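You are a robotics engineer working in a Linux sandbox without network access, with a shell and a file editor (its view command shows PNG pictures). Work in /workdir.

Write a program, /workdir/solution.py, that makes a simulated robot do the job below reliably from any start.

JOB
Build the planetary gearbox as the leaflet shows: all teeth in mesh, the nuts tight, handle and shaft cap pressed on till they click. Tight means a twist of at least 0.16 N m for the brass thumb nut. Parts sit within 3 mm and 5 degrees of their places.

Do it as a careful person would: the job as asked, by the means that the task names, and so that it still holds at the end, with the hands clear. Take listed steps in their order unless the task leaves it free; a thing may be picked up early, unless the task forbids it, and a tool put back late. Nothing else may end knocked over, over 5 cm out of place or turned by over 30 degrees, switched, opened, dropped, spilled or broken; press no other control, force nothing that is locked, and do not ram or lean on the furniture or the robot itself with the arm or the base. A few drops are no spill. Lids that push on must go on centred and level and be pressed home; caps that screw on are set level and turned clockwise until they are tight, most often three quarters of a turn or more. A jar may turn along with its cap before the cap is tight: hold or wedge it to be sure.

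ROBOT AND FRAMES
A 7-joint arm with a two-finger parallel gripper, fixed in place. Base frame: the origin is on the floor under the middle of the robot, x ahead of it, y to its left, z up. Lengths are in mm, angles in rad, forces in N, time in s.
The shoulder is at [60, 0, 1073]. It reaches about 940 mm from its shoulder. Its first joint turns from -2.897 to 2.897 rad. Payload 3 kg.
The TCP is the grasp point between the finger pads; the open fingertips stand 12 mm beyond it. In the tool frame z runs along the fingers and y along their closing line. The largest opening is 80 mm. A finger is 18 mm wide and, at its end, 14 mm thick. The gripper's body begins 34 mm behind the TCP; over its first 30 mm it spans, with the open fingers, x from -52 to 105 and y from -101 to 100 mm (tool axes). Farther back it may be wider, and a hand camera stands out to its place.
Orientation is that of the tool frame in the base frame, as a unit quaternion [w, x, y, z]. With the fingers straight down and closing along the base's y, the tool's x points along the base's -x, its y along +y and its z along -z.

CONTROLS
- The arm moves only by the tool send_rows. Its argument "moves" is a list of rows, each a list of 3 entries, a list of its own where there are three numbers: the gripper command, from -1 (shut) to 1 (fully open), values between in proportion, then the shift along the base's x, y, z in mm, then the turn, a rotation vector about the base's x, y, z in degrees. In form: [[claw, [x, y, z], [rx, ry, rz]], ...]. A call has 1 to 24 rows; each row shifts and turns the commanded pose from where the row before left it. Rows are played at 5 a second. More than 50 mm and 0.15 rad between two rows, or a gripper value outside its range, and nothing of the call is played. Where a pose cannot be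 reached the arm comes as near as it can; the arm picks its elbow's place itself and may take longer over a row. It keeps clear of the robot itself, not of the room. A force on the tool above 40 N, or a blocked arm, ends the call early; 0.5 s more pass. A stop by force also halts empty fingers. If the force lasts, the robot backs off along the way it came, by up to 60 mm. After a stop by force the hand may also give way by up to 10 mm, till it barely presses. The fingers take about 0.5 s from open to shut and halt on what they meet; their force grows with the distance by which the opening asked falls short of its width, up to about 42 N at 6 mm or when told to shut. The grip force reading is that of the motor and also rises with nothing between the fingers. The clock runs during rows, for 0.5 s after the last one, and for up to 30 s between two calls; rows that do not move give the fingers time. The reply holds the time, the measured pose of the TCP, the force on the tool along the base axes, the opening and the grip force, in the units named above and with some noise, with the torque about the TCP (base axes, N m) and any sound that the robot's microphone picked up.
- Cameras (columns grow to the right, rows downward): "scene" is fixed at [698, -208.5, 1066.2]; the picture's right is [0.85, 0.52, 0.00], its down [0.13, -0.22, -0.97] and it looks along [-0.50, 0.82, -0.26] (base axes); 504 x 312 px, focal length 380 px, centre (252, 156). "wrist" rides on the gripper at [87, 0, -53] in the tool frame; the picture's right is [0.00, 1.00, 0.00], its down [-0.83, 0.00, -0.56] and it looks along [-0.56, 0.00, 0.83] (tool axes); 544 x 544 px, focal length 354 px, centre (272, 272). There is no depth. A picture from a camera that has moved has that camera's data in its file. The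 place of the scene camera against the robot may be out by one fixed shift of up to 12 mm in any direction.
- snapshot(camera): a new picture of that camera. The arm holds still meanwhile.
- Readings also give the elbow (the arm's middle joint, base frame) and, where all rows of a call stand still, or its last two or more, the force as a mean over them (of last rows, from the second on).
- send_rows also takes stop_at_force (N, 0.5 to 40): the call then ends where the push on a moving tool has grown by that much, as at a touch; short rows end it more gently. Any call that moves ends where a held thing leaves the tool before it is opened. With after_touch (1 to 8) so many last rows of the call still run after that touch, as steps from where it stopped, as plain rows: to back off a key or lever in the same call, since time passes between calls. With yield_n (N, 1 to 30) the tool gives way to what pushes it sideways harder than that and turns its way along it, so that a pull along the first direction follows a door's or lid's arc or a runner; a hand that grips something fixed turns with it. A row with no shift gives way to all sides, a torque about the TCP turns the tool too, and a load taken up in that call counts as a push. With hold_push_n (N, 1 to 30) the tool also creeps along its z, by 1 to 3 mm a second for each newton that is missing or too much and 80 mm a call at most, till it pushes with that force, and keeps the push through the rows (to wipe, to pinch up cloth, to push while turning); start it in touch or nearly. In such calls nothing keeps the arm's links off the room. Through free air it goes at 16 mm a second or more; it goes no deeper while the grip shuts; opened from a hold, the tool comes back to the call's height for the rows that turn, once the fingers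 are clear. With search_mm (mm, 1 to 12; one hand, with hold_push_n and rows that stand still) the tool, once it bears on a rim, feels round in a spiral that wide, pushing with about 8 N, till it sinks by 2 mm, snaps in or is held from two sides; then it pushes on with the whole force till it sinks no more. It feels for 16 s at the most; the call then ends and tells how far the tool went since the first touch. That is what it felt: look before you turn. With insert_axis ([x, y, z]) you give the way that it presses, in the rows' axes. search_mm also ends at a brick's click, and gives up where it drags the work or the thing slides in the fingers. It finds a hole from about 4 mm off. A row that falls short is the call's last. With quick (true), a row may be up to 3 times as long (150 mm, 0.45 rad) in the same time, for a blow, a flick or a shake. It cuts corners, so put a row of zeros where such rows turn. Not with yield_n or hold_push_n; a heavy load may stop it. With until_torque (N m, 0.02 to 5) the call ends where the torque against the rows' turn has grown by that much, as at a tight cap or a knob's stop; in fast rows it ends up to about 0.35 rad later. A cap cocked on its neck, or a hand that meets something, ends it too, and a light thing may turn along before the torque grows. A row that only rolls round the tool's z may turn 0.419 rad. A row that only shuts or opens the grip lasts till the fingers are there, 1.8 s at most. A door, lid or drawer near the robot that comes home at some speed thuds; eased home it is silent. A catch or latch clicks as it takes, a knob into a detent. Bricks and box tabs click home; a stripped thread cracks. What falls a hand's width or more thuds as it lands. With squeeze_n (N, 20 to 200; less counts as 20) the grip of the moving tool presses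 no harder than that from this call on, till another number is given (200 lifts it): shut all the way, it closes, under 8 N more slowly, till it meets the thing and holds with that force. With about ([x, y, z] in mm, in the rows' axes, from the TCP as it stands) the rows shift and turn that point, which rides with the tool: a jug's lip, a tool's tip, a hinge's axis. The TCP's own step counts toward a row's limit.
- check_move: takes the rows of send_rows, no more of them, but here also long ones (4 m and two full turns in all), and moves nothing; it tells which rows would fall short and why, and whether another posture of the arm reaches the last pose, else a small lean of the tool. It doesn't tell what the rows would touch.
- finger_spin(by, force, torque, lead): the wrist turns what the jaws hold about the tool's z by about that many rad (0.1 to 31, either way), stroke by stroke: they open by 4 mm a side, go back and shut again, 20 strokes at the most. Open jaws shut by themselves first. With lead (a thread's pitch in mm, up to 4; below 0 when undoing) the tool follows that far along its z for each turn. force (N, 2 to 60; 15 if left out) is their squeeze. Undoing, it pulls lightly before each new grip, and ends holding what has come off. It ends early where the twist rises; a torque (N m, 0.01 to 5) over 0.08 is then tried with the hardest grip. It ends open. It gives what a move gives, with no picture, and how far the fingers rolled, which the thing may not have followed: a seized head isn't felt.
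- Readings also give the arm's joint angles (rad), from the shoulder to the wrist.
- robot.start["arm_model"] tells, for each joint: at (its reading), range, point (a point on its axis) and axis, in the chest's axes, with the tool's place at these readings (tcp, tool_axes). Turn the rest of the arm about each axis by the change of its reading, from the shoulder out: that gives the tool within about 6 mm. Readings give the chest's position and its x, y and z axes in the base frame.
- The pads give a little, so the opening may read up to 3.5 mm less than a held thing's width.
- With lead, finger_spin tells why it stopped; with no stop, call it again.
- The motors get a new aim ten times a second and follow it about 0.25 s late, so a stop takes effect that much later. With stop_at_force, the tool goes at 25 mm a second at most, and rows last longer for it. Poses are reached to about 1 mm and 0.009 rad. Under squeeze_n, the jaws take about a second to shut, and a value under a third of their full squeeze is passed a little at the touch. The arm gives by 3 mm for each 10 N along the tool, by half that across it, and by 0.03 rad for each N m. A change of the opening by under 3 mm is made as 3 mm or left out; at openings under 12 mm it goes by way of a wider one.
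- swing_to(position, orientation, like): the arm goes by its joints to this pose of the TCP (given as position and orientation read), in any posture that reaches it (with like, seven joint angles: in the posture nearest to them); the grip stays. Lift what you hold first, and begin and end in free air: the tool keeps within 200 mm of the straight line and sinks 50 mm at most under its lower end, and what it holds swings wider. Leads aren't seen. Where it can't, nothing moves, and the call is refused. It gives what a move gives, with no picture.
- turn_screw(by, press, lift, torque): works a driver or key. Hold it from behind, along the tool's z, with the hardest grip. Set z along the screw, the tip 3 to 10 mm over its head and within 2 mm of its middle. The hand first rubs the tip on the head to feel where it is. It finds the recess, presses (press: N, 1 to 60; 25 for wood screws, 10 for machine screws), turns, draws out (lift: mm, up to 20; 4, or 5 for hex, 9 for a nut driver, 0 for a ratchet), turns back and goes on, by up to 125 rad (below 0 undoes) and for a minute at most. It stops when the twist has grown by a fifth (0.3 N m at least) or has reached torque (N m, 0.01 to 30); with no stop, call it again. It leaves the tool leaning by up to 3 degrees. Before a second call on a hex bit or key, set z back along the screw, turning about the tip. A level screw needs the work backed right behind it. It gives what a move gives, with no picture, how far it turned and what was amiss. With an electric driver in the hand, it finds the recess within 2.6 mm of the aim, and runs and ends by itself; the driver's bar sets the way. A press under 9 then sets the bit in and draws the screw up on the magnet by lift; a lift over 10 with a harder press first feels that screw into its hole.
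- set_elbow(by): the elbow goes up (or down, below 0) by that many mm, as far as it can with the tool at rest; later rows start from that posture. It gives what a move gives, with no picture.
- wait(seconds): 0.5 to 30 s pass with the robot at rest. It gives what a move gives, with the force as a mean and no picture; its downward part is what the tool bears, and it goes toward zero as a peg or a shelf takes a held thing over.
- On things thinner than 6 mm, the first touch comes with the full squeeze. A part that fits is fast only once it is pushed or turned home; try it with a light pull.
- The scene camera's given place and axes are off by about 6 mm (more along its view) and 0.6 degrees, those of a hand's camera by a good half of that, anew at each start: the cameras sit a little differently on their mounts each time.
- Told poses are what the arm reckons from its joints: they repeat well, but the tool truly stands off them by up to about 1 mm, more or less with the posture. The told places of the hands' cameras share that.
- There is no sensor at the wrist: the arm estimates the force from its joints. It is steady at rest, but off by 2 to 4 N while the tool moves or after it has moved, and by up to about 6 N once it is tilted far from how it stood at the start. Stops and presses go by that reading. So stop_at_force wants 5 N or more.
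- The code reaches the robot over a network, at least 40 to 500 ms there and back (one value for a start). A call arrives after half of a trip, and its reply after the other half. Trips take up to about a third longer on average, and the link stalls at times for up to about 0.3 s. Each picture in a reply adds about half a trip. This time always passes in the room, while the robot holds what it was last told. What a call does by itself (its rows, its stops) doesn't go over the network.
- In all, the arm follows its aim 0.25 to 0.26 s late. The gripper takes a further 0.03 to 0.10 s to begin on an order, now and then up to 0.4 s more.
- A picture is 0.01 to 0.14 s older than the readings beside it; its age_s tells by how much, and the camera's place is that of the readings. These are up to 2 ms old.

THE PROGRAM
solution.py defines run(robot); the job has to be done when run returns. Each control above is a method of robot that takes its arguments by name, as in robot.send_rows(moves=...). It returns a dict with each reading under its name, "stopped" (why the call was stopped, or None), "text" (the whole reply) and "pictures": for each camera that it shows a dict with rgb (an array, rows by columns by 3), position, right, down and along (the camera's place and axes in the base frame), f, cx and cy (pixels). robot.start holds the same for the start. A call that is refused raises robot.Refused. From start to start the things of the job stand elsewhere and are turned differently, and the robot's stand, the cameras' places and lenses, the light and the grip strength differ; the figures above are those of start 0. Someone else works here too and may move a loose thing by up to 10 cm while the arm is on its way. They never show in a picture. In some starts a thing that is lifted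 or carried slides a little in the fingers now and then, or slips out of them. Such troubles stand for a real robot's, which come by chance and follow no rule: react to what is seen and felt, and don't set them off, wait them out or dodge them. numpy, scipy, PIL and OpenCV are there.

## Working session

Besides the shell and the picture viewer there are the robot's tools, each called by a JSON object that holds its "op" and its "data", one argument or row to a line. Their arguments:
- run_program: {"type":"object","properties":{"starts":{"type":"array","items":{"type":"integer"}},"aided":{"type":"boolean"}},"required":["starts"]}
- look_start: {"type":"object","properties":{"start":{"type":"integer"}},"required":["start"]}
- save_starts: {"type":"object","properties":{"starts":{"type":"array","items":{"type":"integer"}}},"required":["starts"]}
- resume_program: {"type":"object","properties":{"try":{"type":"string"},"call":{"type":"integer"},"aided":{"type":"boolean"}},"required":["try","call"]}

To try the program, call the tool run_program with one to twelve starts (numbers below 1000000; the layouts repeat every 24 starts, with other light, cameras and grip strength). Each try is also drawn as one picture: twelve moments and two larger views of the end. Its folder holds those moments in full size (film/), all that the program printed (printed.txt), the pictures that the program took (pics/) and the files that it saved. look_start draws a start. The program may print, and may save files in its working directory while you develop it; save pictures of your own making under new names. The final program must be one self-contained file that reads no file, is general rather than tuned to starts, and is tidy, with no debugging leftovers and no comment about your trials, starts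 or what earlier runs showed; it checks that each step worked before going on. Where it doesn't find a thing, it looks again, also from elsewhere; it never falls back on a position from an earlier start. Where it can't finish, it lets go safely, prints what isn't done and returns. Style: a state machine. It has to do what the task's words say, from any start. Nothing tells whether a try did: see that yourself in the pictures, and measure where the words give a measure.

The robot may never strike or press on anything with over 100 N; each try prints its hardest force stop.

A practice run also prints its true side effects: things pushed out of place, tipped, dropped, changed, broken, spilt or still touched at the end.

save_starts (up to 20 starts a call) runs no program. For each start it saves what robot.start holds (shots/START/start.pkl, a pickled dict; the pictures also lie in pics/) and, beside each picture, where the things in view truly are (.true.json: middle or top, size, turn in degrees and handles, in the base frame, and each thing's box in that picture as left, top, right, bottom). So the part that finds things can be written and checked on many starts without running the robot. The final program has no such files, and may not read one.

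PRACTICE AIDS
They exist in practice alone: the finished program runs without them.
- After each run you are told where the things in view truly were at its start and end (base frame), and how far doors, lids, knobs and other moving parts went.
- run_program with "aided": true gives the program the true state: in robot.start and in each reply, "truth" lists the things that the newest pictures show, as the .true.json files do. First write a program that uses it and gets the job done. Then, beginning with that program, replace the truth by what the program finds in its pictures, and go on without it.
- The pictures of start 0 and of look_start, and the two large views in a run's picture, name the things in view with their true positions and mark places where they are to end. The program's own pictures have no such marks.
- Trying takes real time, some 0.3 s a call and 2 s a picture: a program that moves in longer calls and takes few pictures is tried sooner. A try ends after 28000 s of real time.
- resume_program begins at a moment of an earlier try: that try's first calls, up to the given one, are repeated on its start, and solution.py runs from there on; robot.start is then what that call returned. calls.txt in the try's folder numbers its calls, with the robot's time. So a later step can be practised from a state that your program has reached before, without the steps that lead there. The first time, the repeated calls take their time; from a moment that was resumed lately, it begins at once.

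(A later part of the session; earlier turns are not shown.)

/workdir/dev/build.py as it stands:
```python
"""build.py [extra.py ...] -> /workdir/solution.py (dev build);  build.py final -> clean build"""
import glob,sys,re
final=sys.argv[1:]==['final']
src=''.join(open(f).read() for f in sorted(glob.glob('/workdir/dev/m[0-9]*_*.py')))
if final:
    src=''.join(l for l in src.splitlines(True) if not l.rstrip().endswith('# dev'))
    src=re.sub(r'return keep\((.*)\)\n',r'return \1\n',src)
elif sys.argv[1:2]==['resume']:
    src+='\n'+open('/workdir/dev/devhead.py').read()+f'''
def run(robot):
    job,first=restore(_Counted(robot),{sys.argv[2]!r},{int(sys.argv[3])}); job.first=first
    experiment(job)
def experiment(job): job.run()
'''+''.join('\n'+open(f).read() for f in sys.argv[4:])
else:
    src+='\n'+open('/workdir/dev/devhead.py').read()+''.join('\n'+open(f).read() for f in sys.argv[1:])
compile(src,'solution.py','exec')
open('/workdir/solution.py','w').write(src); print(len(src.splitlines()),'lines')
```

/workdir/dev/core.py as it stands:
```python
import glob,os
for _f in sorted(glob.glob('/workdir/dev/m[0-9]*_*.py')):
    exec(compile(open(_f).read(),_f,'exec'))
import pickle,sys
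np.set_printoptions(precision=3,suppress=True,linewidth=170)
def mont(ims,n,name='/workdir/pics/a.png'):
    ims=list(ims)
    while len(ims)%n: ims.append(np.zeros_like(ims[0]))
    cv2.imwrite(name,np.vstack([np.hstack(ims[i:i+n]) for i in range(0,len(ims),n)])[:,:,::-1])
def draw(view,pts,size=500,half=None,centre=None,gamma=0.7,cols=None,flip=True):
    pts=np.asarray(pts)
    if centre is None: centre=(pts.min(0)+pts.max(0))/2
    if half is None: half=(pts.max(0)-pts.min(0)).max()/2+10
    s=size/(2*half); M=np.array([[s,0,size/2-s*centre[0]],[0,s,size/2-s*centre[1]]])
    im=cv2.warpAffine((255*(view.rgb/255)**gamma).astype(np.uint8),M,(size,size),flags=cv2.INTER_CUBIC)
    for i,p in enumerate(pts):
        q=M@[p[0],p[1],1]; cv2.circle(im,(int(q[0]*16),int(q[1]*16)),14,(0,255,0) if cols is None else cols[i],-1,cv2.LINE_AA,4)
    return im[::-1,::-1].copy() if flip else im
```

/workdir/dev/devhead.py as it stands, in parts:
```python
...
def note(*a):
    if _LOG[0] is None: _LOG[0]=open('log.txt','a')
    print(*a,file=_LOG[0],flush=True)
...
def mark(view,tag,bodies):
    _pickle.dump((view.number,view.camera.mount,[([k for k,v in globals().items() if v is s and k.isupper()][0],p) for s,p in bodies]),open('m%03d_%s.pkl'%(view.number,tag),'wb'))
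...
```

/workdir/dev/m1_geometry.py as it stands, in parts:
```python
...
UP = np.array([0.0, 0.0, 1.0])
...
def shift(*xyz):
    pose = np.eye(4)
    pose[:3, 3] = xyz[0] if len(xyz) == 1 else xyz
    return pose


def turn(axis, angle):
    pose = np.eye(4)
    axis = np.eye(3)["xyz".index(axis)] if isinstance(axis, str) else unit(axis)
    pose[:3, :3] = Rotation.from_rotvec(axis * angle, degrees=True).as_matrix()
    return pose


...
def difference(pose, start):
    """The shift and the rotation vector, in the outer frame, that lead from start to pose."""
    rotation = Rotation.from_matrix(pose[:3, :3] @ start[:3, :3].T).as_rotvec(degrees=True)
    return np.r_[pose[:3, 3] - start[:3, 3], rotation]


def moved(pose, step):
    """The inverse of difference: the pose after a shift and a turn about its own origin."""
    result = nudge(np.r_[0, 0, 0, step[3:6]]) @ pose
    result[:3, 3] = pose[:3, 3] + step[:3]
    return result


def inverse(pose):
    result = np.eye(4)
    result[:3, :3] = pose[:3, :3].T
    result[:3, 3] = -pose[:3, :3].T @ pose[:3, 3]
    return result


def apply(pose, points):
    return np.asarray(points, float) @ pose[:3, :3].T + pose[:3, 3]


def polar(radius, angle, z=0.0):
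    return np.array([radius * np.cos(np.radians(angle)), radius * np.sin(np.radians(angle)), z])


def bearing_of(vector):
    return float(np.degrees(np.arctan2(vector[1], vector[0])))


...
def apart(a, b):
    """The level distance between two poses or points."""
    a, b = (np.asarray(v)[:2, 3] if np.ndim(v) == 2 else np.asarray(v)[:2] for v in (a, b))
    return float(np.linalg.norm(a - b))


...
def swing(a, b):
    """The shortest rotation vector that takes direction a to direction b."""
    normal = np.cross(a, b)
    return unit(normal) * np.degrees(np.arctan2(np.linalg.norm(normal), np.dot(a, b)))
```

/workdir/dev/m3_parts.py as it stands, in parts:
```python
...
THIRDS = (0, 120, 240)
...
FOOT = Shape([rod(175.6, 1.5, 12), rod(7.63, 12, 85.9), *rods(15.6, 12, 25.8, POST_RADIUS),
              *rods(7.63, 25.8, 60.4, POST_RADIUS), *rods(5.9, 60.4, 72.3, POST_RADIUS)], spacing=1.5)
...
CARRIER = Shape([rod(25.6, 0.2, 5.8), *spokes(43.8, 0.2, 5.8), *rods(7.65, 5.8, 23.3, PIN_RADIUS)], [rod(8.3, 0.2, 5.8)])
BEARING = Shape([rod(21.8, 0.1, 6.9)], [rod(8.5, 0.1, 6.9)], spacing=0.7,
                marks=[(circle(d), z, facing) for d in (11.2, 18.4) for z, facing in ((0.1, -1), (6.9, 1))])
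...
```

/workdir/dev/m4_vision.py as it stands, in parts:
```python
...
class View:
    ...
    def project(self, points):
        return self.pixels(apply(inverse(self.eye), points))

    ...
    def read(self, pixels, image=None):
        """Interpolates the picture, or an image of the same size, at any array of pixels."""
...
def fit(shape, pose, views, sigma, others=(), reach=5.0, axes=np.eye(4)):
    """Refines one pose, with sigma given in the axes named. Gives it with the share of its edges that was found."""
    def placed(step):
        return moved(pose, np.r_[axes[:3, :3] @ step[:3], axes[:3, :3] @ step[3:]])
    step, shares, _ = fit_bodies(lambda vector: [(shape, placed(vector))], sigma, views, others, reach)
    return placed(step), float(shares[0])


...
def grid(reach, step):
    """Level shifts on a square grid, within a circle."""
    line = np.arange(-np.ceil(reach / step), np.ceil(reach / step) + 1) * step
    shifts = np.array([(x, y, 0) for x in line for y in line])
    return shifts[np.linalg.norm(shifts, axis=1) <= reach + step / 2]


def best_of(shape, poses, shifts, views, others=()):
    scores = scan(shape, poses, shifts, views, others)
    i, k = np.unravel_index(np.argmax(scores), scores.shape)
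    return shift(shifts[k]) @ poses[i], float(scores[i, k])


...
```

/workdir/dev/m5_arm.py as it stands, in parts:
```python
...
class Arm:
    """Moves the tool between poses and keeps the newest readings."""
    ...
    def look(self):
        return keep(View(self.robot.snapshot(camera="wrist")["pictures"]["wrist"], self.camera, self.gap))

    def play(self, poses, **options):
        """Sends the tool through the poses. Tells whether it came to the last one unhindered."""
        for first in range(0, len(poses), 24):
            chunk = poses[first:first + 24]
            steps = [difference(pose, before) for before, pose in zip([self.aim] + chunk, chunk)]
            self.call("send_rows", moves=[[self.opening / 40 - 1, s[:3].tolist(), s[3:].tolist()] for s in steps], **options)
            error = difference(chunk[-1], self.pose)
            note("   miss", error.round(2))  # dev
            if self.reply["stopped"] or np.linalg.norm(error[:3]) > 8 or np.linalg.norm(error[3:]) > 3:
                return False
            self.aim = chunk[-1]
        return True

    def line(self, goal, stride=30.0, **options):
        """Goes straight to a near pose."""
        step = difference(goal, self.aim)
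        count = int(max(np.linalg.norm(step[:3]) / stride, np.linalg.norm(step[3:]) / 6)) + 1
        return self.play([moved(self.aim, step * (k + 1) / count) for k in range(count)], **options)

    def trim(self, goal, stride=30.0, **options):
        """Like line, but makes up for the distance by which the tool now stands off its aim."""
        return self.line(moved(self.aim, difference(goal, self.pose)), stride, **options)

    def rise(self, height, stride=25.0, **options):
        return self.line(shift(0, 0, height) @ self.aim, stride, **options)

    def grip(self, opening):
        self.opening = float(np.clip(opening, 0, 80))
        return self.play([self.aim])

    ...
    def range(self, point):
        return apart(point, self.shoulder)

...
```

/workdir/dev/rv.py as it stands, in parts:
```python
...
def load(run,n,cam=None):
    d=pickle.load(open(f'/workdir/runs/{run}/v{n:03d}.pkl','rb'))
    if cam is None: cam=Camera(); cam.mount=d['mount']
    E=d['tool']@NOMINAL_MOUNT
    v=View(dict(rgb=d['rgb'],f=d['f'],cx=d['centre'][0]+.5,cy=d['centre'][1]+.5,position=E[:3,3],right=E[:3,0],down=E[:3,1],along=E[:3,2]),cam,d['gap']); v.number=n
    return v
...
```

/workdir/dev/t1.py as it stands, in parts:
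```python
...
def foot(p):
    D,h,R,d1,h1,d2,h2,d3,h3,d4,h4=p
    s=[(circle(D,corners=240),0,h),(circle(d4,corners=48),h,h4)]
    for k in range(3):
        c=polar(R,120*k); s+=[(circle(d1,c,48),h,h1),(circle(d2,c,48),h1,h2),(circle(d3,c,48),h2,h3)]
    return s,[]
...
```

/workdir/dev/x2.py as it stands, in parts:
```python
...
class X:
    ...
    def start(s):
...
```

View /workdir/pics/a.png

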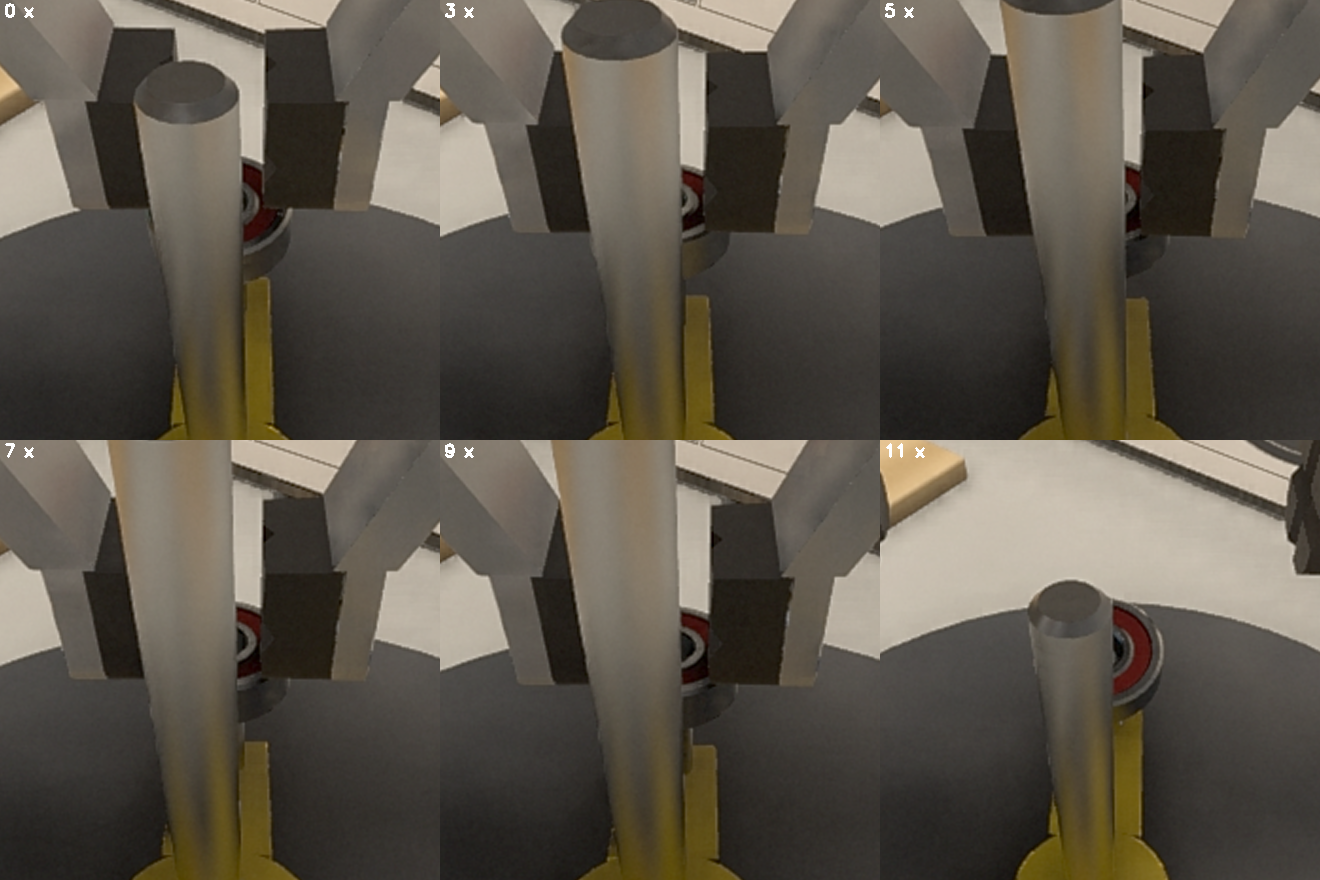

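```bash
cd /workdir; cat > dev/x5.py <<'E'
def run(robot):
    robot.start['arm_model']={'point':[[60,0,0]]}; robot.start.setdefault('chest position',[0,0,1073])
    arm=Arm(robot); arm.opening=0
    n,mount,bodies=_pickle.load(open('/workdir/runs/008_start3/m038_align.pkl','rb'))
    arm.camera.mount=mount; foot,_,car,b=[p for _,p in bodies]
    held=inverse(_pickle.load(open('/workdir/runs/008_start3/v038.pkl','rb'))['tool'])@b
    def measure(tag):
        v=arm.look(); B=v.tool@held
        f,s=fit(FOOT,foot,[v],[1,1,.4,.05,.05,1],[(CARRIER,car),(BEARING,B)],4)
        B,s2=fit(BEARING,B,[v],[1,1,3,3,3,.01],[(FOOT,f)],6)
        pin=apply(f,[0,0,86])
        note('M',tag,'foot',difference(f,foot)[:3].round(2),round(s,2),'bearing-top',(B[:3,3]-pin).round(2),'tilt',swing(UP,B[:3,2]).round(1),round(s2,2),arm.force, 'tool-aim',difference(arm.pose,arm.aim)[:3])
        mark(v,'x',[(FOOT,f),(BEARING,B)])
        return pin,B
    arm.rise(50,15); arm.line(shift(apply(foot,[0,0,92])-apply(arm.pose@held,[0,0,0]))@arm.aim)
    pin,B=measure('start')
    goal=moved(shift(pin-B[:3,3])@B,np.r_[0,0,0,swing(B[:3,2],UP)])@inverse(inverse(arm.pose)@B)
    for k in range(12):
        arm.trim(shift(0,0,3 if k%2 else 1.5)@goal)
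        if apart(arm.pose,goal)<0.25: break
    measure('hover %d'%k)
    z0=arm.aim[2,3]+goal[2,3]-arm.pose[2,3]
    for z in (0,-1.5,-3,-4.5,-6,-8,-10):
        arm.line(shift(0,0,z0+z-arm.aim[2,3])@arm.aim); measure(z)
        if arm.force[2]>22: break
    arm.grip(26); measure('open')
    arm.rise(25,10); arm.look()
E
python dev/build.py dev/x5.py
```

```text
1936 lines
```

{"op": "resume_program", "data": {
  "try": "008_start3",
  "call": 117
}}

```text
start 3: the program ran to its end; ended at 214 s after 23 calls; force stops 0; side effects: none; picture: runs/014_start3/film.png
truly, at the start (base frame, mm): gearbox foot middle [491.0, 598.0, 783.0], turned 53.0 degrees; thrust collar middle [248.0, 583.0, 752.0], turned 166.0 degrees; planet carrier middle [368.0, 705.0, 760.0], turned 122.0 degrees; ring gear middle [256.0, 844.0, 755.0], turned 145.0 degrees; planet bearing middle [158.0, 780.0, 755.0], turned -45.0 degrees; planet gear middle [91.0, 747.0, 760.0], turned -19.0 degrees; planet bearing middle [197.0, 741.0, 755.0], turned -45.0 degrees; planet gear middle [168.0, 677.0, 760.0], turned -45.0 degrees; planet bearing middle [235.0, 702.0, 755.0], turned -45.0 degrees; planet gear middle [221.0, 624.0, 760.0], turned -45.0 degrees; sun gear middle [675.0, 543.0, 773.0], turned 140.0 degrees; gearbox bridge middle [731.0, 402.0, 758.0], turned -41.0 degrees; spacer sleeve middle [552.0, 335.0, 755.0], turned -135.0 degrees; spacer sleeve middle [591.0, 459.0, 755.0], turned 74.0 degrees; spacer sleeve middle [497.0, 394.0, 755.0], turned 125.0 degrees; gearbox crank middle [668.0, 287.0, 760.0], turned -41.0 degrees
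truly, at the end (base frame, mm): gearbox foot middle [491.0, 598.0, 783.0], turned 53.0 degrees; thrust collar middle [490.0, 598.0, 756.0], turned -5.0 degrees; planet carrier middle [497.0, 594.0, 772.0], turned 53.0 degrees; ring gear middle [256.0, 844.0, 755.0], turned 145.0 degrees; planet gear middle [91.0, 747.0, 760.0], turned -19.0 degrees; planet bearing middle [491.0, 598.0, 826.0], turned -75.0 degrees; planet gear middle [168.0, 677.0, 760.0], turned -45.0 degrees; planet bearing middle [235.0, 702.0, 755.0], turned -45.0 degrees; planet gear middle [221.0, 624.0, 760.0], turned -45.0 degrees; sun gear middle [675.0, 543.0, 773.0], turned 140.0 degrees; gearbox bridge middle [731.0, 402.0, 758.0], turned -41.0 degrees; spacer sleeve middle [552.0, 335.0, 755.0], turned -135.0 degrees; spacer sleeve middle [591.0, 459.0, 755.0], turned 74.0 degrees; spacer sleeve middle [497.0, 394.0, 755.0], turned 125.0 degrees; gearbox crank middle [668.0, 287.0, 760.0], turned -41.0 degrees; brass thumb nut middle [493.0, 310.0, 754.0], turned -149.0 degrees
```

```bash
cd /workdir; R=$(ls -t runs | head -1); echo $R; grep "^M" runs/$R/log.txt | sed 's/np.float64//g'; python - <<E
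exec(open('/workdir/dev/rv.py').read().split("if __name__")[0])
ims=[]
for n in (0,8):
    v=load('$R',n); ims.append(draw(v,np.array([[-99,-99]]),600,half=70,centre=v.project(apply(v.tool,[0,0,13]))))
v=load('008_start3',38); ims.append(draw(v,np.array([[-99,-99]]),600,half=70,centre=v.project(apply(v.tool,[0,0,16]))))
mont(ims,3)
E
```

```text
014_start3
M start foot [-0.23  0.31 -0.14] 0.8 bearing-top [1.03 0.2  6.48] tilt [ 0.3  0.1 -0. ] 0.76 [-0.8  0.7  0.2] tool-aim [ 0.71 -0.18 -0.5 ]
M hover 0 foot [-0.08 -0.06 -0.3 ] 0.8 bearing-top [-0.07  0.41  1.34] tilt [ 0.1  0.1 -0. ] 0.74 [0.7 0.4 0.3] tool-aim [ 0.66 -0.05 -0.42]
M 0 foot [-0.03 -0.09 -0.29] 0.81 bearing-top [-0.11  0.3   0.21] tilt [-0.1  0.1  0. ] 0.76 [0.7 0.  1.6] tool-aim [ 0.36 -0.25  0.16]
M -1.5 foot [-0.3   0.12 -0.13] 0.81 bearing-top [ 0.05  0.34 -1.49] tilt [-0.2  0.   0. ] 0.76 [ 1.  -0.6  3.2] tool-aim [ 0.66 -0.15 -0.34]
M -3 foot [-0.35  0.21 -0.18] 0.79 bearing-top [-0.01  0.27 -1.51] tilt [-0.1  0.   0. ] 0.76 [ 0.3 -1.6  6.3] tool-aim [ 0.66 -0.15  1.16]
M -4.5 foot [-0.38  0.16 -0.11] 0.8 bearing-top [ 0.08  0.39 -1.55] tilt [-0.1  0.   0. ] 0.76 [ 0.  -2.2  7.8] tool-aim [ 0.66 -0.15  2.66]
M -6 foot [-0.1  -0.05 -0.23] 0.8 bearing-top [ 0.17  0.62 -2.01] tilt [-0.  -0.1  0. ] 0.75 [ 2.  -0.6  8.5] tool-aim [0.76 0.05 3.66]
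M -8 foot [ 0.07  0.12 -0.14] 0.78 bearing-top [ 0.08  0.48 -3.17] tilt [-0.  -0.1  0. ] 0.75 [ 0.2 -1.5  9.5] tool-aim [ 0.66 -0.05  4.76]
M -10 foot [ 0.07  0.13 -0.13] 0.8 bearing-top [ 0.15  0.62 -3.18] tilt [-0.  -0.1  0. ] 0.74 [-3.3 -5.2 13.9] tool-aim [0.76 0.05 6.66]
M open foot [-0.29  0.19 -0.27] 0.77 bearing-top [-0.09  0.23 -2.99] tilt [-0.3  0.3  0. ] 0.74 [-0.1 -0.4  0.9] tool-aim [ 0.76 -0.05  6.66]
```

View /workdir/pics/a.png

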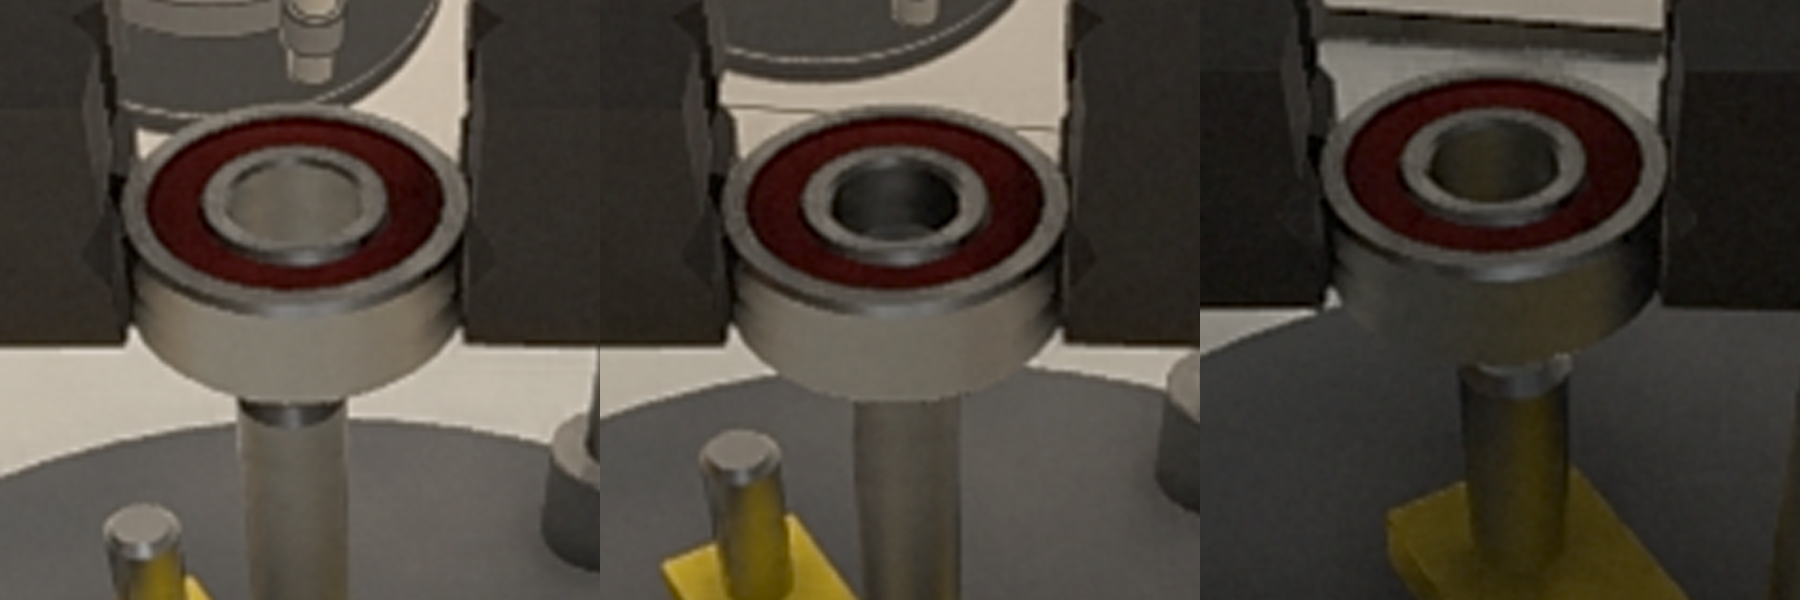

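```bash
cd /workdir
ls pics | head -40; ls runs/002_start0 runs/002_start0/pics | head -50
```

```text
a.png
b.png
b5.png
b8.png
scenes.png
wrists.png
runs/002_start0:
calls.txt
film
film.png
pics
printed.txt
snap001.pkl
snap002.pkl
snap003.pkl
snap004.pkl
snap005.pkl
snap006.pkl
solution.py

runs/002_start0/pics:
000_scene.json
000_scene.png
000_wrist.json
000_wrist.png
002_wrist.json
002_wrist.png
004_wrist.json
004_wrist.png
007_wrist.json
007_wrist.png
010_wrist.json
010_wrist.png
013_wrist.json
013_wrist.png
015_wrist.json
015_wrist.png
```

```bash
cd /workdir; python - <<'E'
import cv2,glob,numpy as np
ims=[cv2.imread(f)[::-1,::-1] for f in sorted(glob.glob('runs/002_start0/pics/0*_wrist.png'))[1:]]
cv2.imwrite('pics/a.png',np.vstack([np.hstack(ims[:3]),np.hstack(ims[3:6])]))
E
```

```text
(no output)
```

View /workdir/pics/a.png

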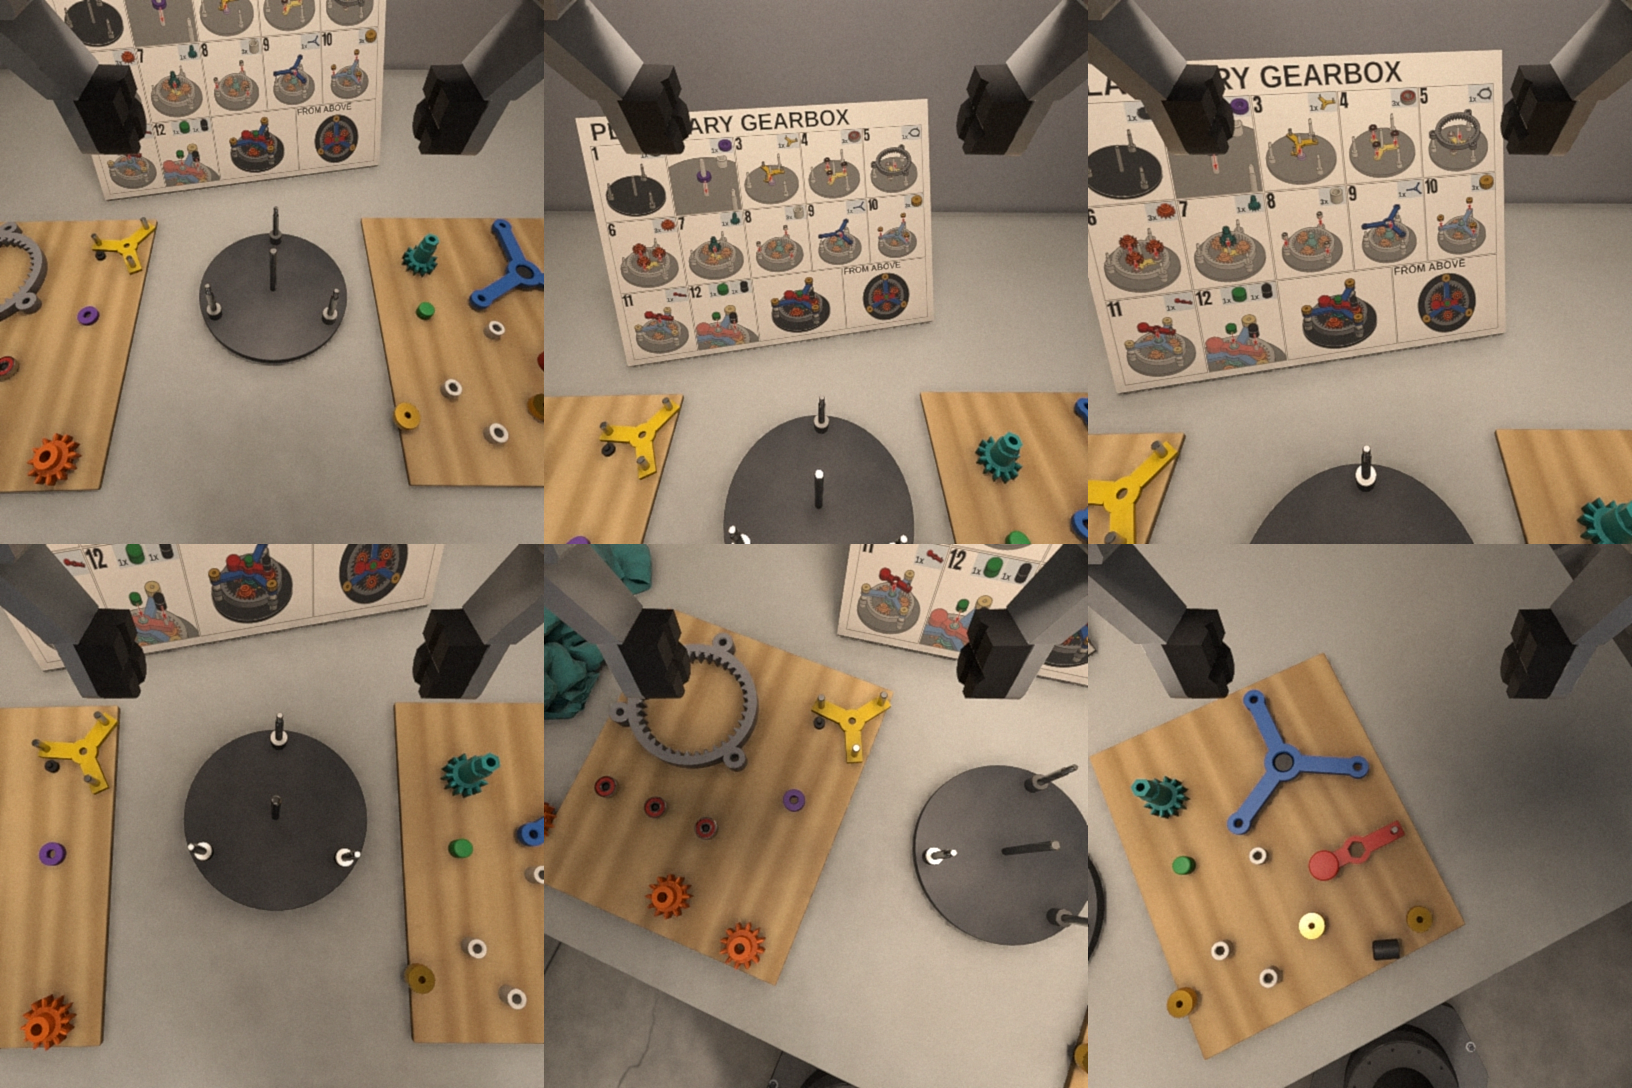

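```bash
cd /workdir; cat > dev/x5.py <<'E'
def setup(robot):
    global arm,foot,car,held,R0,b,st
    robot.start['arm_model']={'point':[[60,0,0]]}; robot.start.setdefault('chest position',[0,0,1073])
    arm=Arm(robot); arm.opening=0
    n,mount,bodies=_pickle.load(open('/workdir/runs/008_start3/m038_align.pkl','rb'))
    arm.camera.mount=mount; foot,_,car,b=[p for _,p in bodies]
    held=inverse(_pickle.load(open('/workdir/runs/008_start3/v038.pkl','rb'))['tool'])@b
    R0=turn('z',bearing_of(b[:3,3]-foot[:3,3]))[:3,:3]; st={}
def measure(tag,free=False):
    global held
    v=arm.look(); B=v.tool@held
    cs=[moved(car,np.r_[R0@[-.04*a,0,.13*a],R0@[0,a,0]]) for a in range(-2,15)]
    oth=[(FOOT,foot)]+([] if free else [(BEARING,B)])
    c,_=best_of(CARRIER,cs,grid(1,.5),[v],oth)
    c,s=fit(CARRIER,c,[v],[1,1,1,2,2,3],oth,4)
    k=np.argmin([apart(apply(c,polar(36,a,24)),b) for a in THIRDS]); pin=c@shift(polar(36,THIRDS[k],24))
    if free: B,_=best_of(BEARING,[pin],np.outer(np.arange(-19,0,.5),pin[:3,2]),[v],[(FOOT,foot),(CARRIER,c)])
    B,s2=fit(BEARING,B,[v],[1,1,2,3,3,.01],[(FOOT,foot),(CARRIER,c)],5)
    if not free: held=inverse(v.tool)@B
    note('M',tag,'carrier',(R0.T@difference(c,car)[:3]).round(1),(R0.T@difference(c,car)[3:]).round(1),round(s,2),'b-pin',(R0.T@c[:3,:3]@c[:3,:3].T@car[:3,:3]@(inverse(pin)@B)[:3,3]).round(2),'tilt',(R0.T@swing(UP,B[:3,2])).round(1),round(s2,2),'F',(R0.T@arm.force).round(1),'defl',(R0.T@difference(arm.pose,arm.aim)[:3]).round(1))
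    mark(v,'x',[(FOOT,foot),(CARRIER,c),(BEARING,B)])
    return pin,B
def settle(goal,tol=.22,hs=(3,1.5)):
    for k in range(14):
        arm.trim(shift(goal[:3,2]*-hs[k%2])@goal)
        d=difference(arm.pose,goal)[:3]
        if np.linalg.norm(d-goal[:3,2]*(d@goal[:3,2]))<tol: break
E
cat > dev/x6.py <<'E'
def run(robot):
    setup(robot)
    pin,B=measure('start')
    goal=moved(shift(pin[:3,3]-B[:3,3])@B,np.r_[0,0,0,swing(B[:3,2],UP)])@inverse(held)
    settle(goal); measure('hover')
    arm.line(shift(0,0,goal[2,3]-0.3-arm.pose[2,3])@arm.aim); measure('low')
    arm.grip(26); measure('open',True)
    arm.rise(20,10); measure('up',True)
E
python dev/build.py dev/x5.py dev/x6.py
```

```text
1945 lines
```

{"op": "resume_program", "data": {
  "try": "008_start3",
  "call": 117
}}

```text
start 3: the program ran to its end; ended at 212 s after 18 calls; force stops 0; side effects: none; picture: runs/015_start3/film.png
truly, at the start (base frame, mm): gearbox foot middle [491.0, 598.0, 783.0], turned 53.0 degrees; thrust collar middle [248.0, 583.0, 752.0], turned 166.0 degrees; planet carrier middle [368.0, 705.0, 760.0], turned 122.0 degrees; ring gear middle [256.0, 844.0, 755.0], turned 145.0 degrees; planet bearing middle [158.0, 780.0, 755.0], turned -45.0 degrees; planet gear middle [91.0, 747.0, 760.0], turned -19.0 degrees; planet bearing middle [197.0, 741.0, 755.0], turned -45.0 degrees; planet gear middle [168.0, 677.0, 760.0], turned -45.0 degrees; planet bearing middle [235.0, 702.0, 755.0], turned -45.0 degrees; planet gear middle [221.0, 624.0, 760.0], turned -45.0 degrees; sun gear middle [675.0, 543.0, 773.0], turned 140.0 degrees; gearbox bridge middle [731.0, 402.0, 758.0], turned -41.0 degrees; spacer sleeve middle [552.0, 335.0, 755.0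], turned -135.0 degrees; spacer sleeve middle [591.0, 459.0, 755.0], turned 74.0 degrees; spacer sleeve middle [497.0, 394.0, 755.0], turned 125.0 degrees; gearbox crank middle [668.0, 287.0, 760.0], turned -41.0 degrees
truly, at the end (base frame, mm): gearbox foot middle [491.0, 598.0, 783.0], turned 53.0 degrees; thrust collar middle [490.0, 598.0, 756.0], turned -5.0 degrees; planet carrier middle [497.0, 594.0, 772.0], turned 53.0 degrees; ring gear middle [256.0, 844.0, 755.0], turned 145.0 degrees; planet gear middle [91.0, 747.0, 760.0], turned -19.0 degrees; planet bearing middle [496.0, 634.0, 784.0], turned -75.0 degrees; planet gear middle [168.0, 677.0, 760.0], turned -45.0 degrees; planet bearing middle [235.0, 702.0, 755.0], turned -45.0 degrees; planet gear middle [221.0, 624.0, 760.0], turned -45.0 degrees; sun gear middle [675.0, 543.0, 773.0], turned 140.0 degrees; gearbox bridge middle [731.0, 402.0, 758.0], turned -41.0 degrees; spacer sleeve middle [552.0, 335.0, 755.0], turned -135.0 degrees; spacer sleeve middle [591.0, 459.0, 755.0], turned 74.0 degrees; spacer sleeve middle [497.0, 394.0, 755.0], turned 125.0 degrees; gearbox crank middle [668.0, 287.0, 760.0], turned -41.0 degrees; brass thumb nut middle [493.0, 310.0, 754.0], turned -149.0 degrees
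```

```bash
cd /workdir; R=$(ls -t runs | head -1); echo $R; grep "^M" runs/$R/log.txt | sed 's/np.float64//g'
```

```text
015_start3
M start carrier [-0.1  0.   0.2] [-0.1 -0.2  0.1] 0.73 b-pin [ 0.09 -0.14  4.37] tilt [0.2 0.3 0. ] 0.73 F [-0.2  1.5  1.7] defl [0. 0. 0.]
M hover carrier [-0.  -0.1  0.3] [-0.1 -0.2  0. ] 0.71 b-pin [ 0.1  -0.29  2.11] tilt [ 0.1 -0.2  0. ] 0.74 F [-0.1  0.1  0.2] defl [-0.4 -0.3  0.4]
M low carrier [0.3 0.  0.2] [-0.  -0.3  0. ] 0.71 b-pin [ 0.23 -0.26 -0.68] tilt [ 0.1 -0.2  0. ] 0.73 F [-0.   0.4  0.1] defl [-0.5 -0.2 -0.2]
M open carrier [-0.   0.2  0.3] [-0.1  0.1  0. ] 0.66 b-pin [ 0.16 -0.09 -3.3 ] tilt [ 4.4 -5.9  0. ] 0.71 F [0.9 0.3 0.5] defl [-0.4 -0.2  0.1]
M up carrier [-0.2 -0.1  0.3] [-0.2  0.1 -0.1] 0.64 b-pin [ 0.14 -0.25 -3.39] tilt [ 3.5 -5.3  0. ] 0.67 F [0.9 0.4 0.8] defl [-0.1 -0.6  0.2]
```

```bash
cd /workdir; cat > dev/x6.py <<'E'
def run(robot):
    setup(robot)
    pin,B=measure('start')
    goal=moved(shift(pin[:3,3]-B[:3,3])@B,np.r_[0,0,0,swing(B[:3,2],UP)])@inverse(held)
    c=shift(pin[:3,3]); goal=c@turn('z',20)@inverse(c)@goal
    arm.line(shift(0,0,4)@goal)
    settle(goal); pin,B=measure('hover')
    arm.line(shift(0,0,goal[2,3]-0.3-arm.pose[2,3])@arm.aim); pin,B=measure('low')
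    note('M held',held[:3,3])
    for k in range(9):
        a=arm.aim; c=shift((a@held)[:3,3])
        arm.play([shift(0,0,-2*(i+1)/8)@c@turn('z',t)@inverse(c)@a for i,t in enumerate((8,16,8,0,-8,-16,-8,0))])
        pin,B=measure(k)
        if arm.force[2]>15: break
    arm.grip(26); measure('open',True)
    arm.rise(20,10); measure('up',True)
E
python dev/build.py dev/x5.py dev/x6.py
```

```text
1953 lines
```

{"op": "resume_program", "data": {
  "try": "008_start3",
  "call": 117
}}

```text
start 3: the program ran to its end; ended at 230 s after 29 calls; force stops 0; side effects: none; picture: runs/016_start3/film.png
truly, at the start (base frame, mm): gearbox foot middle [491.0, 598.0, 783.0], turned 53.0 degrees; thrust collar middle [248.0, 583.0, 752.0], turned 166.0 degrees; planet carrier middle [368.0, 705.0, 760.0], turned 122.0 degrees; ring gear middle [256.0, 844.0, 755.0], turned 145.0 degrees; planet bearing middle [158.0, 780.0, 755.0], turned -45.0 degrees; planet gear middle [91.0, 747.0, 760.0], turned -19.0 degrees; planet bearing middle [197.0, 741.0, 755.0], turned -45.0 degrees; planet gear middle [168.0, 677.0, 760.0], turned -45.0 degrees; planet bearing middle [235.0, 702.0, 755.0], turned -45.0 degrees; planet gear middle [221.0, 624.0, 760.0], turned -45.0 degrees; sun gear middle [675.0, 543.0, 773.0], turned 140.0 degrees; gearbox bridge middle [731.0, 402.0, 758.0], turned -41.0 degrees; spacer sleeve middle [552.0, 335.0, 755.0], turned -135.0 degrees; spacer sleeve middle [591.0, 459.0, 755.0], turned 74.0 degrees; spacer sleeve middle [497.0, 394.0, 755.0], turned 125.0 degrees; gearbox crank middle [668.0, 287.0, 760.0], turned -41.0 degrees
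truly, at the end (base frame, mm): gearbox foot middle [491.0, 598.0, 783.0], turned 53.0 degrees; thrust collar middle [491.0, 598.0, 756.0], turned -5.0 degrees; planet carrier middle [497.0, 593.0, 772.0], turned 54.0 degrees; ring gear middle [256.0, 844.0, 755.0], turned 145.0 degrees; planet gear middle [91.0, 747.0, 760.0], turned -19.0 degrees; planet bearing middle [494.0, 634.0, 781.0], turned -62.0 degrees; planet gear middle [168.0, 677.0, 760.0], turned -45.0 degrees; planet bearing middle [235.0, 702.0, 755.0], turned -45.0 degrees; planet gear middle [221.0, 624.0, 760.0], turned -45.0 degrees; sun gear middle [675.0, 543.0, 773.0], turned 140.0 degrees; gearbox bridge middle [731.0, 402.0, 758.0], turned -41.0 degrees; spacer sleeve middle [552.0, 335.0, 755.0], turned -135.0 degrees; spacer sleeve middle [591.0, 459.0, 755.0], turned 74.0 degrees; spacer sleeve middle [497.0, 394.0, 755.0], turned 125.0 degrees; gearbox crank middle [668.0, 287.0, 760.0], turned -41.0 degrees; brass thumb nut middle [493.0, 310.0, 754.0], turned -149.0 degrees
```

```bash
cd /workdir; R=$(ls -t runs | head -1); echo $R; grep "^M" runs/$R/log.txt | sed 's/np.float64//g'
```

```text
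016_start3
M start carrier [-0.1  0.   0.2] [-0.1 -0.2  0.1] 0.73 b-pin [ 0.09 -0.14  4.37] tilt [0.2 0.3 0. ] 0.73 F [-0.2  1.5  1.7] defl [0. 0. 0.]
M hover carrier [-0.   0.2  0.2] [ 0.1 -0.4  0.1] 0.76 b-pin [ 0.05 -0.35  1.72] tilt [ 0.2 -0.1  0. ] 0.67 F [-0.1 -0.   0.9] defl [-0.1 -0.4 -0.4]
M low carrier [-0.   0.1  0.2] [ 0.1 -0.3  0.1] 0.77 b-pin [ 0.17 -0.39  0.36] tilt [ 0.3 -0.1  0. ] 0.67 F [0.6 0.1 1.4] defl [ 0.  -0.5 -0. ]
M held [-0.25  0.07 12.92]
M 0 carrier [-0.5  0.2  0.2] [ 0.3 -1.   0. ] 0.76 b-pin [ 0.3  -0.15 -1.95] tilt [-0.2 -0.4  0. ] 0.68 F [0.9 1.1 0.5] defl [-0.3  0.2  0.2]
M 1 carrier [-0.5  0.1  0.4] [1.8 0.7 0.8] 0.77 b-pin [ 0.44 -0.31 -2.57] tilt [ 0.2 -0.2  0. ] 0.67 F [ 0.1 -0.5  1.4] defl [ 0.3 -0.1  1. ]
M 2 carrier [-0.7  0.3  0.6] [1.4 0.9 1.6] 0.74 b-pin [ 0.45 -0.33 -3.39] tilt [-0.2 -0.2  0. ] 0.66 F [3.6 0.6 2.1] defl [0.2 0.5 2. ]
M 3 carrier [-0.5  0.2  0.4] [1.7 2.7 2.3] 0.75 b-pin [ 0.5  -0.41 -4.19] tilt [ 0.3 -0.6  0. ] 0.66 F [2.9 3.4 3.9] defl [0.7 0.4 2. ]
M 4 carrier [-0.6 -0.2  0.7] [1.4 4.2 1.9] 0.73 b-pin [ 0.14 -0.25 -4.53] tilt [ 0.2 -0.7  0. ] 0.7 F [1.5 1.9 2.8] defl [0.9 0.5 2.6]
M 5 carrier [-0.8  0.2  0.6] [0.6 4.6 1.5] 0.74 b-pin [ 0.26 -0.29 -5.23] tilt [-0.7 -0.4  0. ] 0.63 F [3.  1.4 4.6] defl [0.8 0.7 3.7]
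M 6 carrier [-0.8  0.1  1.2] [0.6 6.2 1.8] 0.71 b-pin [ 0.41 -0.19 -5.67] tilt [0.1 0.6 0. ] 0.68 F [4.3 2.1 2.7] defl [1.1 1.1 4.2]
M 7 carrier [-0.7  0.   1.4] [0.9 7.7 2. ] 0.7 b-pin [ 0.52 -0.2  -6.23] tilt [0.9 2.3 0. ] 0.68 F [5.7 2.6 5. ] defl [1.4 1.  5.1]
M 8 carrier [-0.8 -0.1  1.6] [0.4 9.7 2. ] 0.7 b-pin [ 0.55 -0.2  -6.8 ] tilt [1.  4.6 0. ] 0.72 F [4.6 1.8 7.8] defl [1.8 1.  5.4]
M open carrier [-0.6  0.3  0. ] [ 0.1 -0.   1.6] 0.7 b-pin [-0.88 -0.13 -5.88] tilt [-0.5 -1.3  0. ] 0.56 F [ 0.3 -0.3  2.3] defl [1.9 1.1 5.5]
M up carrier [-0.4  0.3 -0. ] [0.  0.1 1.5] 0.58 b-pin [-0.32 -0.12 -6.12] tilt [-2.1 -1.1  0. ] 0.52 F [-0.1  1.   0.5] defl [-0.1  0.   3.3]
```

```bash
cd /workdir
cat > dev/x6.py <<'E'
def run(robot):
    setup(robot)
    pin,B=measure('start')
    rad=R0[:,0]
    goal=moved(shift(pin[:3,3]-B[:3,3])@B,np.r_[0,0,0,swing(B[:3,2],UP)])@inverse(held)
    c=shift(pin[:3,3]); goal=c@turn('z',15)@inverse(c)@goal
    note('M shaft',apply(inverse(goal),apply(foot,[0,0,86])))
    arm.line(shift(0,0,4)@goal)
    settle(goal,.35); pin,B=measure('hover')
    off=arm.aim@inverse(arm.pose)
    def at(th,d):
        tip=moved(car,np.r_[R0@[-.07*th,0,.15*th],R0@[0,th,0]])@inverse(car)
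        return off@tip@shift(0,0,-d)@goal
    arm.line(at(0,2.2),1.5); measure('low')
    arm.play([at(th,2.5) for th in np.linspace(1.5,13,9)]); measure('tipped')
    T=at(13,18); note('M posts',[apply(inverse(T),apply(foot,polar(74,a,73))).round(0) for a in THIRDS],apply(inverse(T),apply(foot,[0,0,86])))
    for d in np.arange(4.5,40,2):
        ok=arm.line(at(13,d),1); pin,B=measure(d)
        if arm.force[2]>30 or (inverse(pin)@B)[2,3]<-17.6 or arm.reply['stopped']: break
    arm.grip(26); measure('open',True)
    arm.line(shift(-25*arm.pose[:3,2])@arm.pose,5); measure('up',True)
E
sed -i 's/np.linalg.norm(error\[:3\]) > 8 or/np.linalg.norm(error[:3]) > 25 or/' dev/m5_arm.py; python dev/build.py dev/x5.py dev/x6.py
```

```text
1958 lines
```

{"op": "resume_program", "data": {
  "try": "008_start3",
  "call": 117
}}

```text
start 3: the program ran to its end; ended at 235 s after 44 calls; force stops 0; side effects: none; picture: runs/017_start3/film.png
truly, at the start (base frame, mm): gearbox foot middle [491.0, 598.0, 783.0], turned 53.0 degrees; thrust collar middle [248.0, 583.0, 752.0], turned 166.0 degrees; planet carrier middle [368.0, 705.0, 760.0], turned 122.0 degrees; ring gear middle [256.0, 844.0, 755.0], turned 145.0 degrees; planet bearing middle [158.0, 780.0, 755.0], turned -45.0 degrees; planet gear middle [91.0, 747.0, 760.0], turned -19.0 degrees; planet bearing middle [197.0, 741.0, 755.0], turned -45.0 degrees; planet gear middle [168.0, 677.0, 760.0], turned -45.0 degrees; planet bearing middle [235.0, 702.0, 755.0], turned -45.0 degrees; planet gear middle [221.0, 624.0, 760.0], turned -45.0 degrees; sun gear middle [675.0, 543.0, 773.0], turned 140.0 degrees; gearbox bridge middle [731.0, 402.0, 758.0], turned -41.0 degrees; spacer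 sleeve middle [552.0, 335.0, 755.0], turned -135.0 degrees; spacer sleeve middle [591.0, 459.0, 755.0], turned 74.0 degrees; spacer sleeve middle [497.0, 394.0, 755.0], turned 125.0 degrees; gearbox crank middle [668.0, 287.0, 760.0], turned -41.0 degrees
truly, at the end (base frame, mm): gearbox foot middle [491.0, 598.0, 783.0], turned 53.0 degrees; thrust collar middle [491.0, 598.0, 756.0], turned -7.0 degrees; planet carrier middle [497.0, 594.0, 774.0], turned 49.0 degrees; ring gear middle [256.0, 844.0, 755.0], turned 145.0 degrees; planet gear middle [91.0, 747.0, 760.0], turned -19.0 degrees; planet bearing middle [498.0, 635.0, 774.0], turned -67.0 degrees; planet gear middle [168.0, 677.0, 760.0], turned -45.0 degrees; planet bearing middle [235.0, 702.0, 755.0], turned -45.0 degrees; planet gear middle [221.0, 624.0, 760.0], turned -45.0 degrees; sun gear middle [675.0, 543.0, 773.0], turned 140.0 degrees; gearbox bridge middle [731.0, 402.0, 758.0], turned -41.0 degrees; spacer sleeve middle [552.0, 335.0, 755.0], turned -135.0 degrees; spacer sleeve middle [591.0, 459.0, 755.0], turned 74.0 degrees; spacer sleeve middle [497.0, 394.0, 755.0], turned 125.0 degrees; gearbox crank middle [668.0, 287.0, 760.0], turned -41.0 degrees; brass thumb nut middle [493.0, 310.0, 754.0], turned -149.0 degrees
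```

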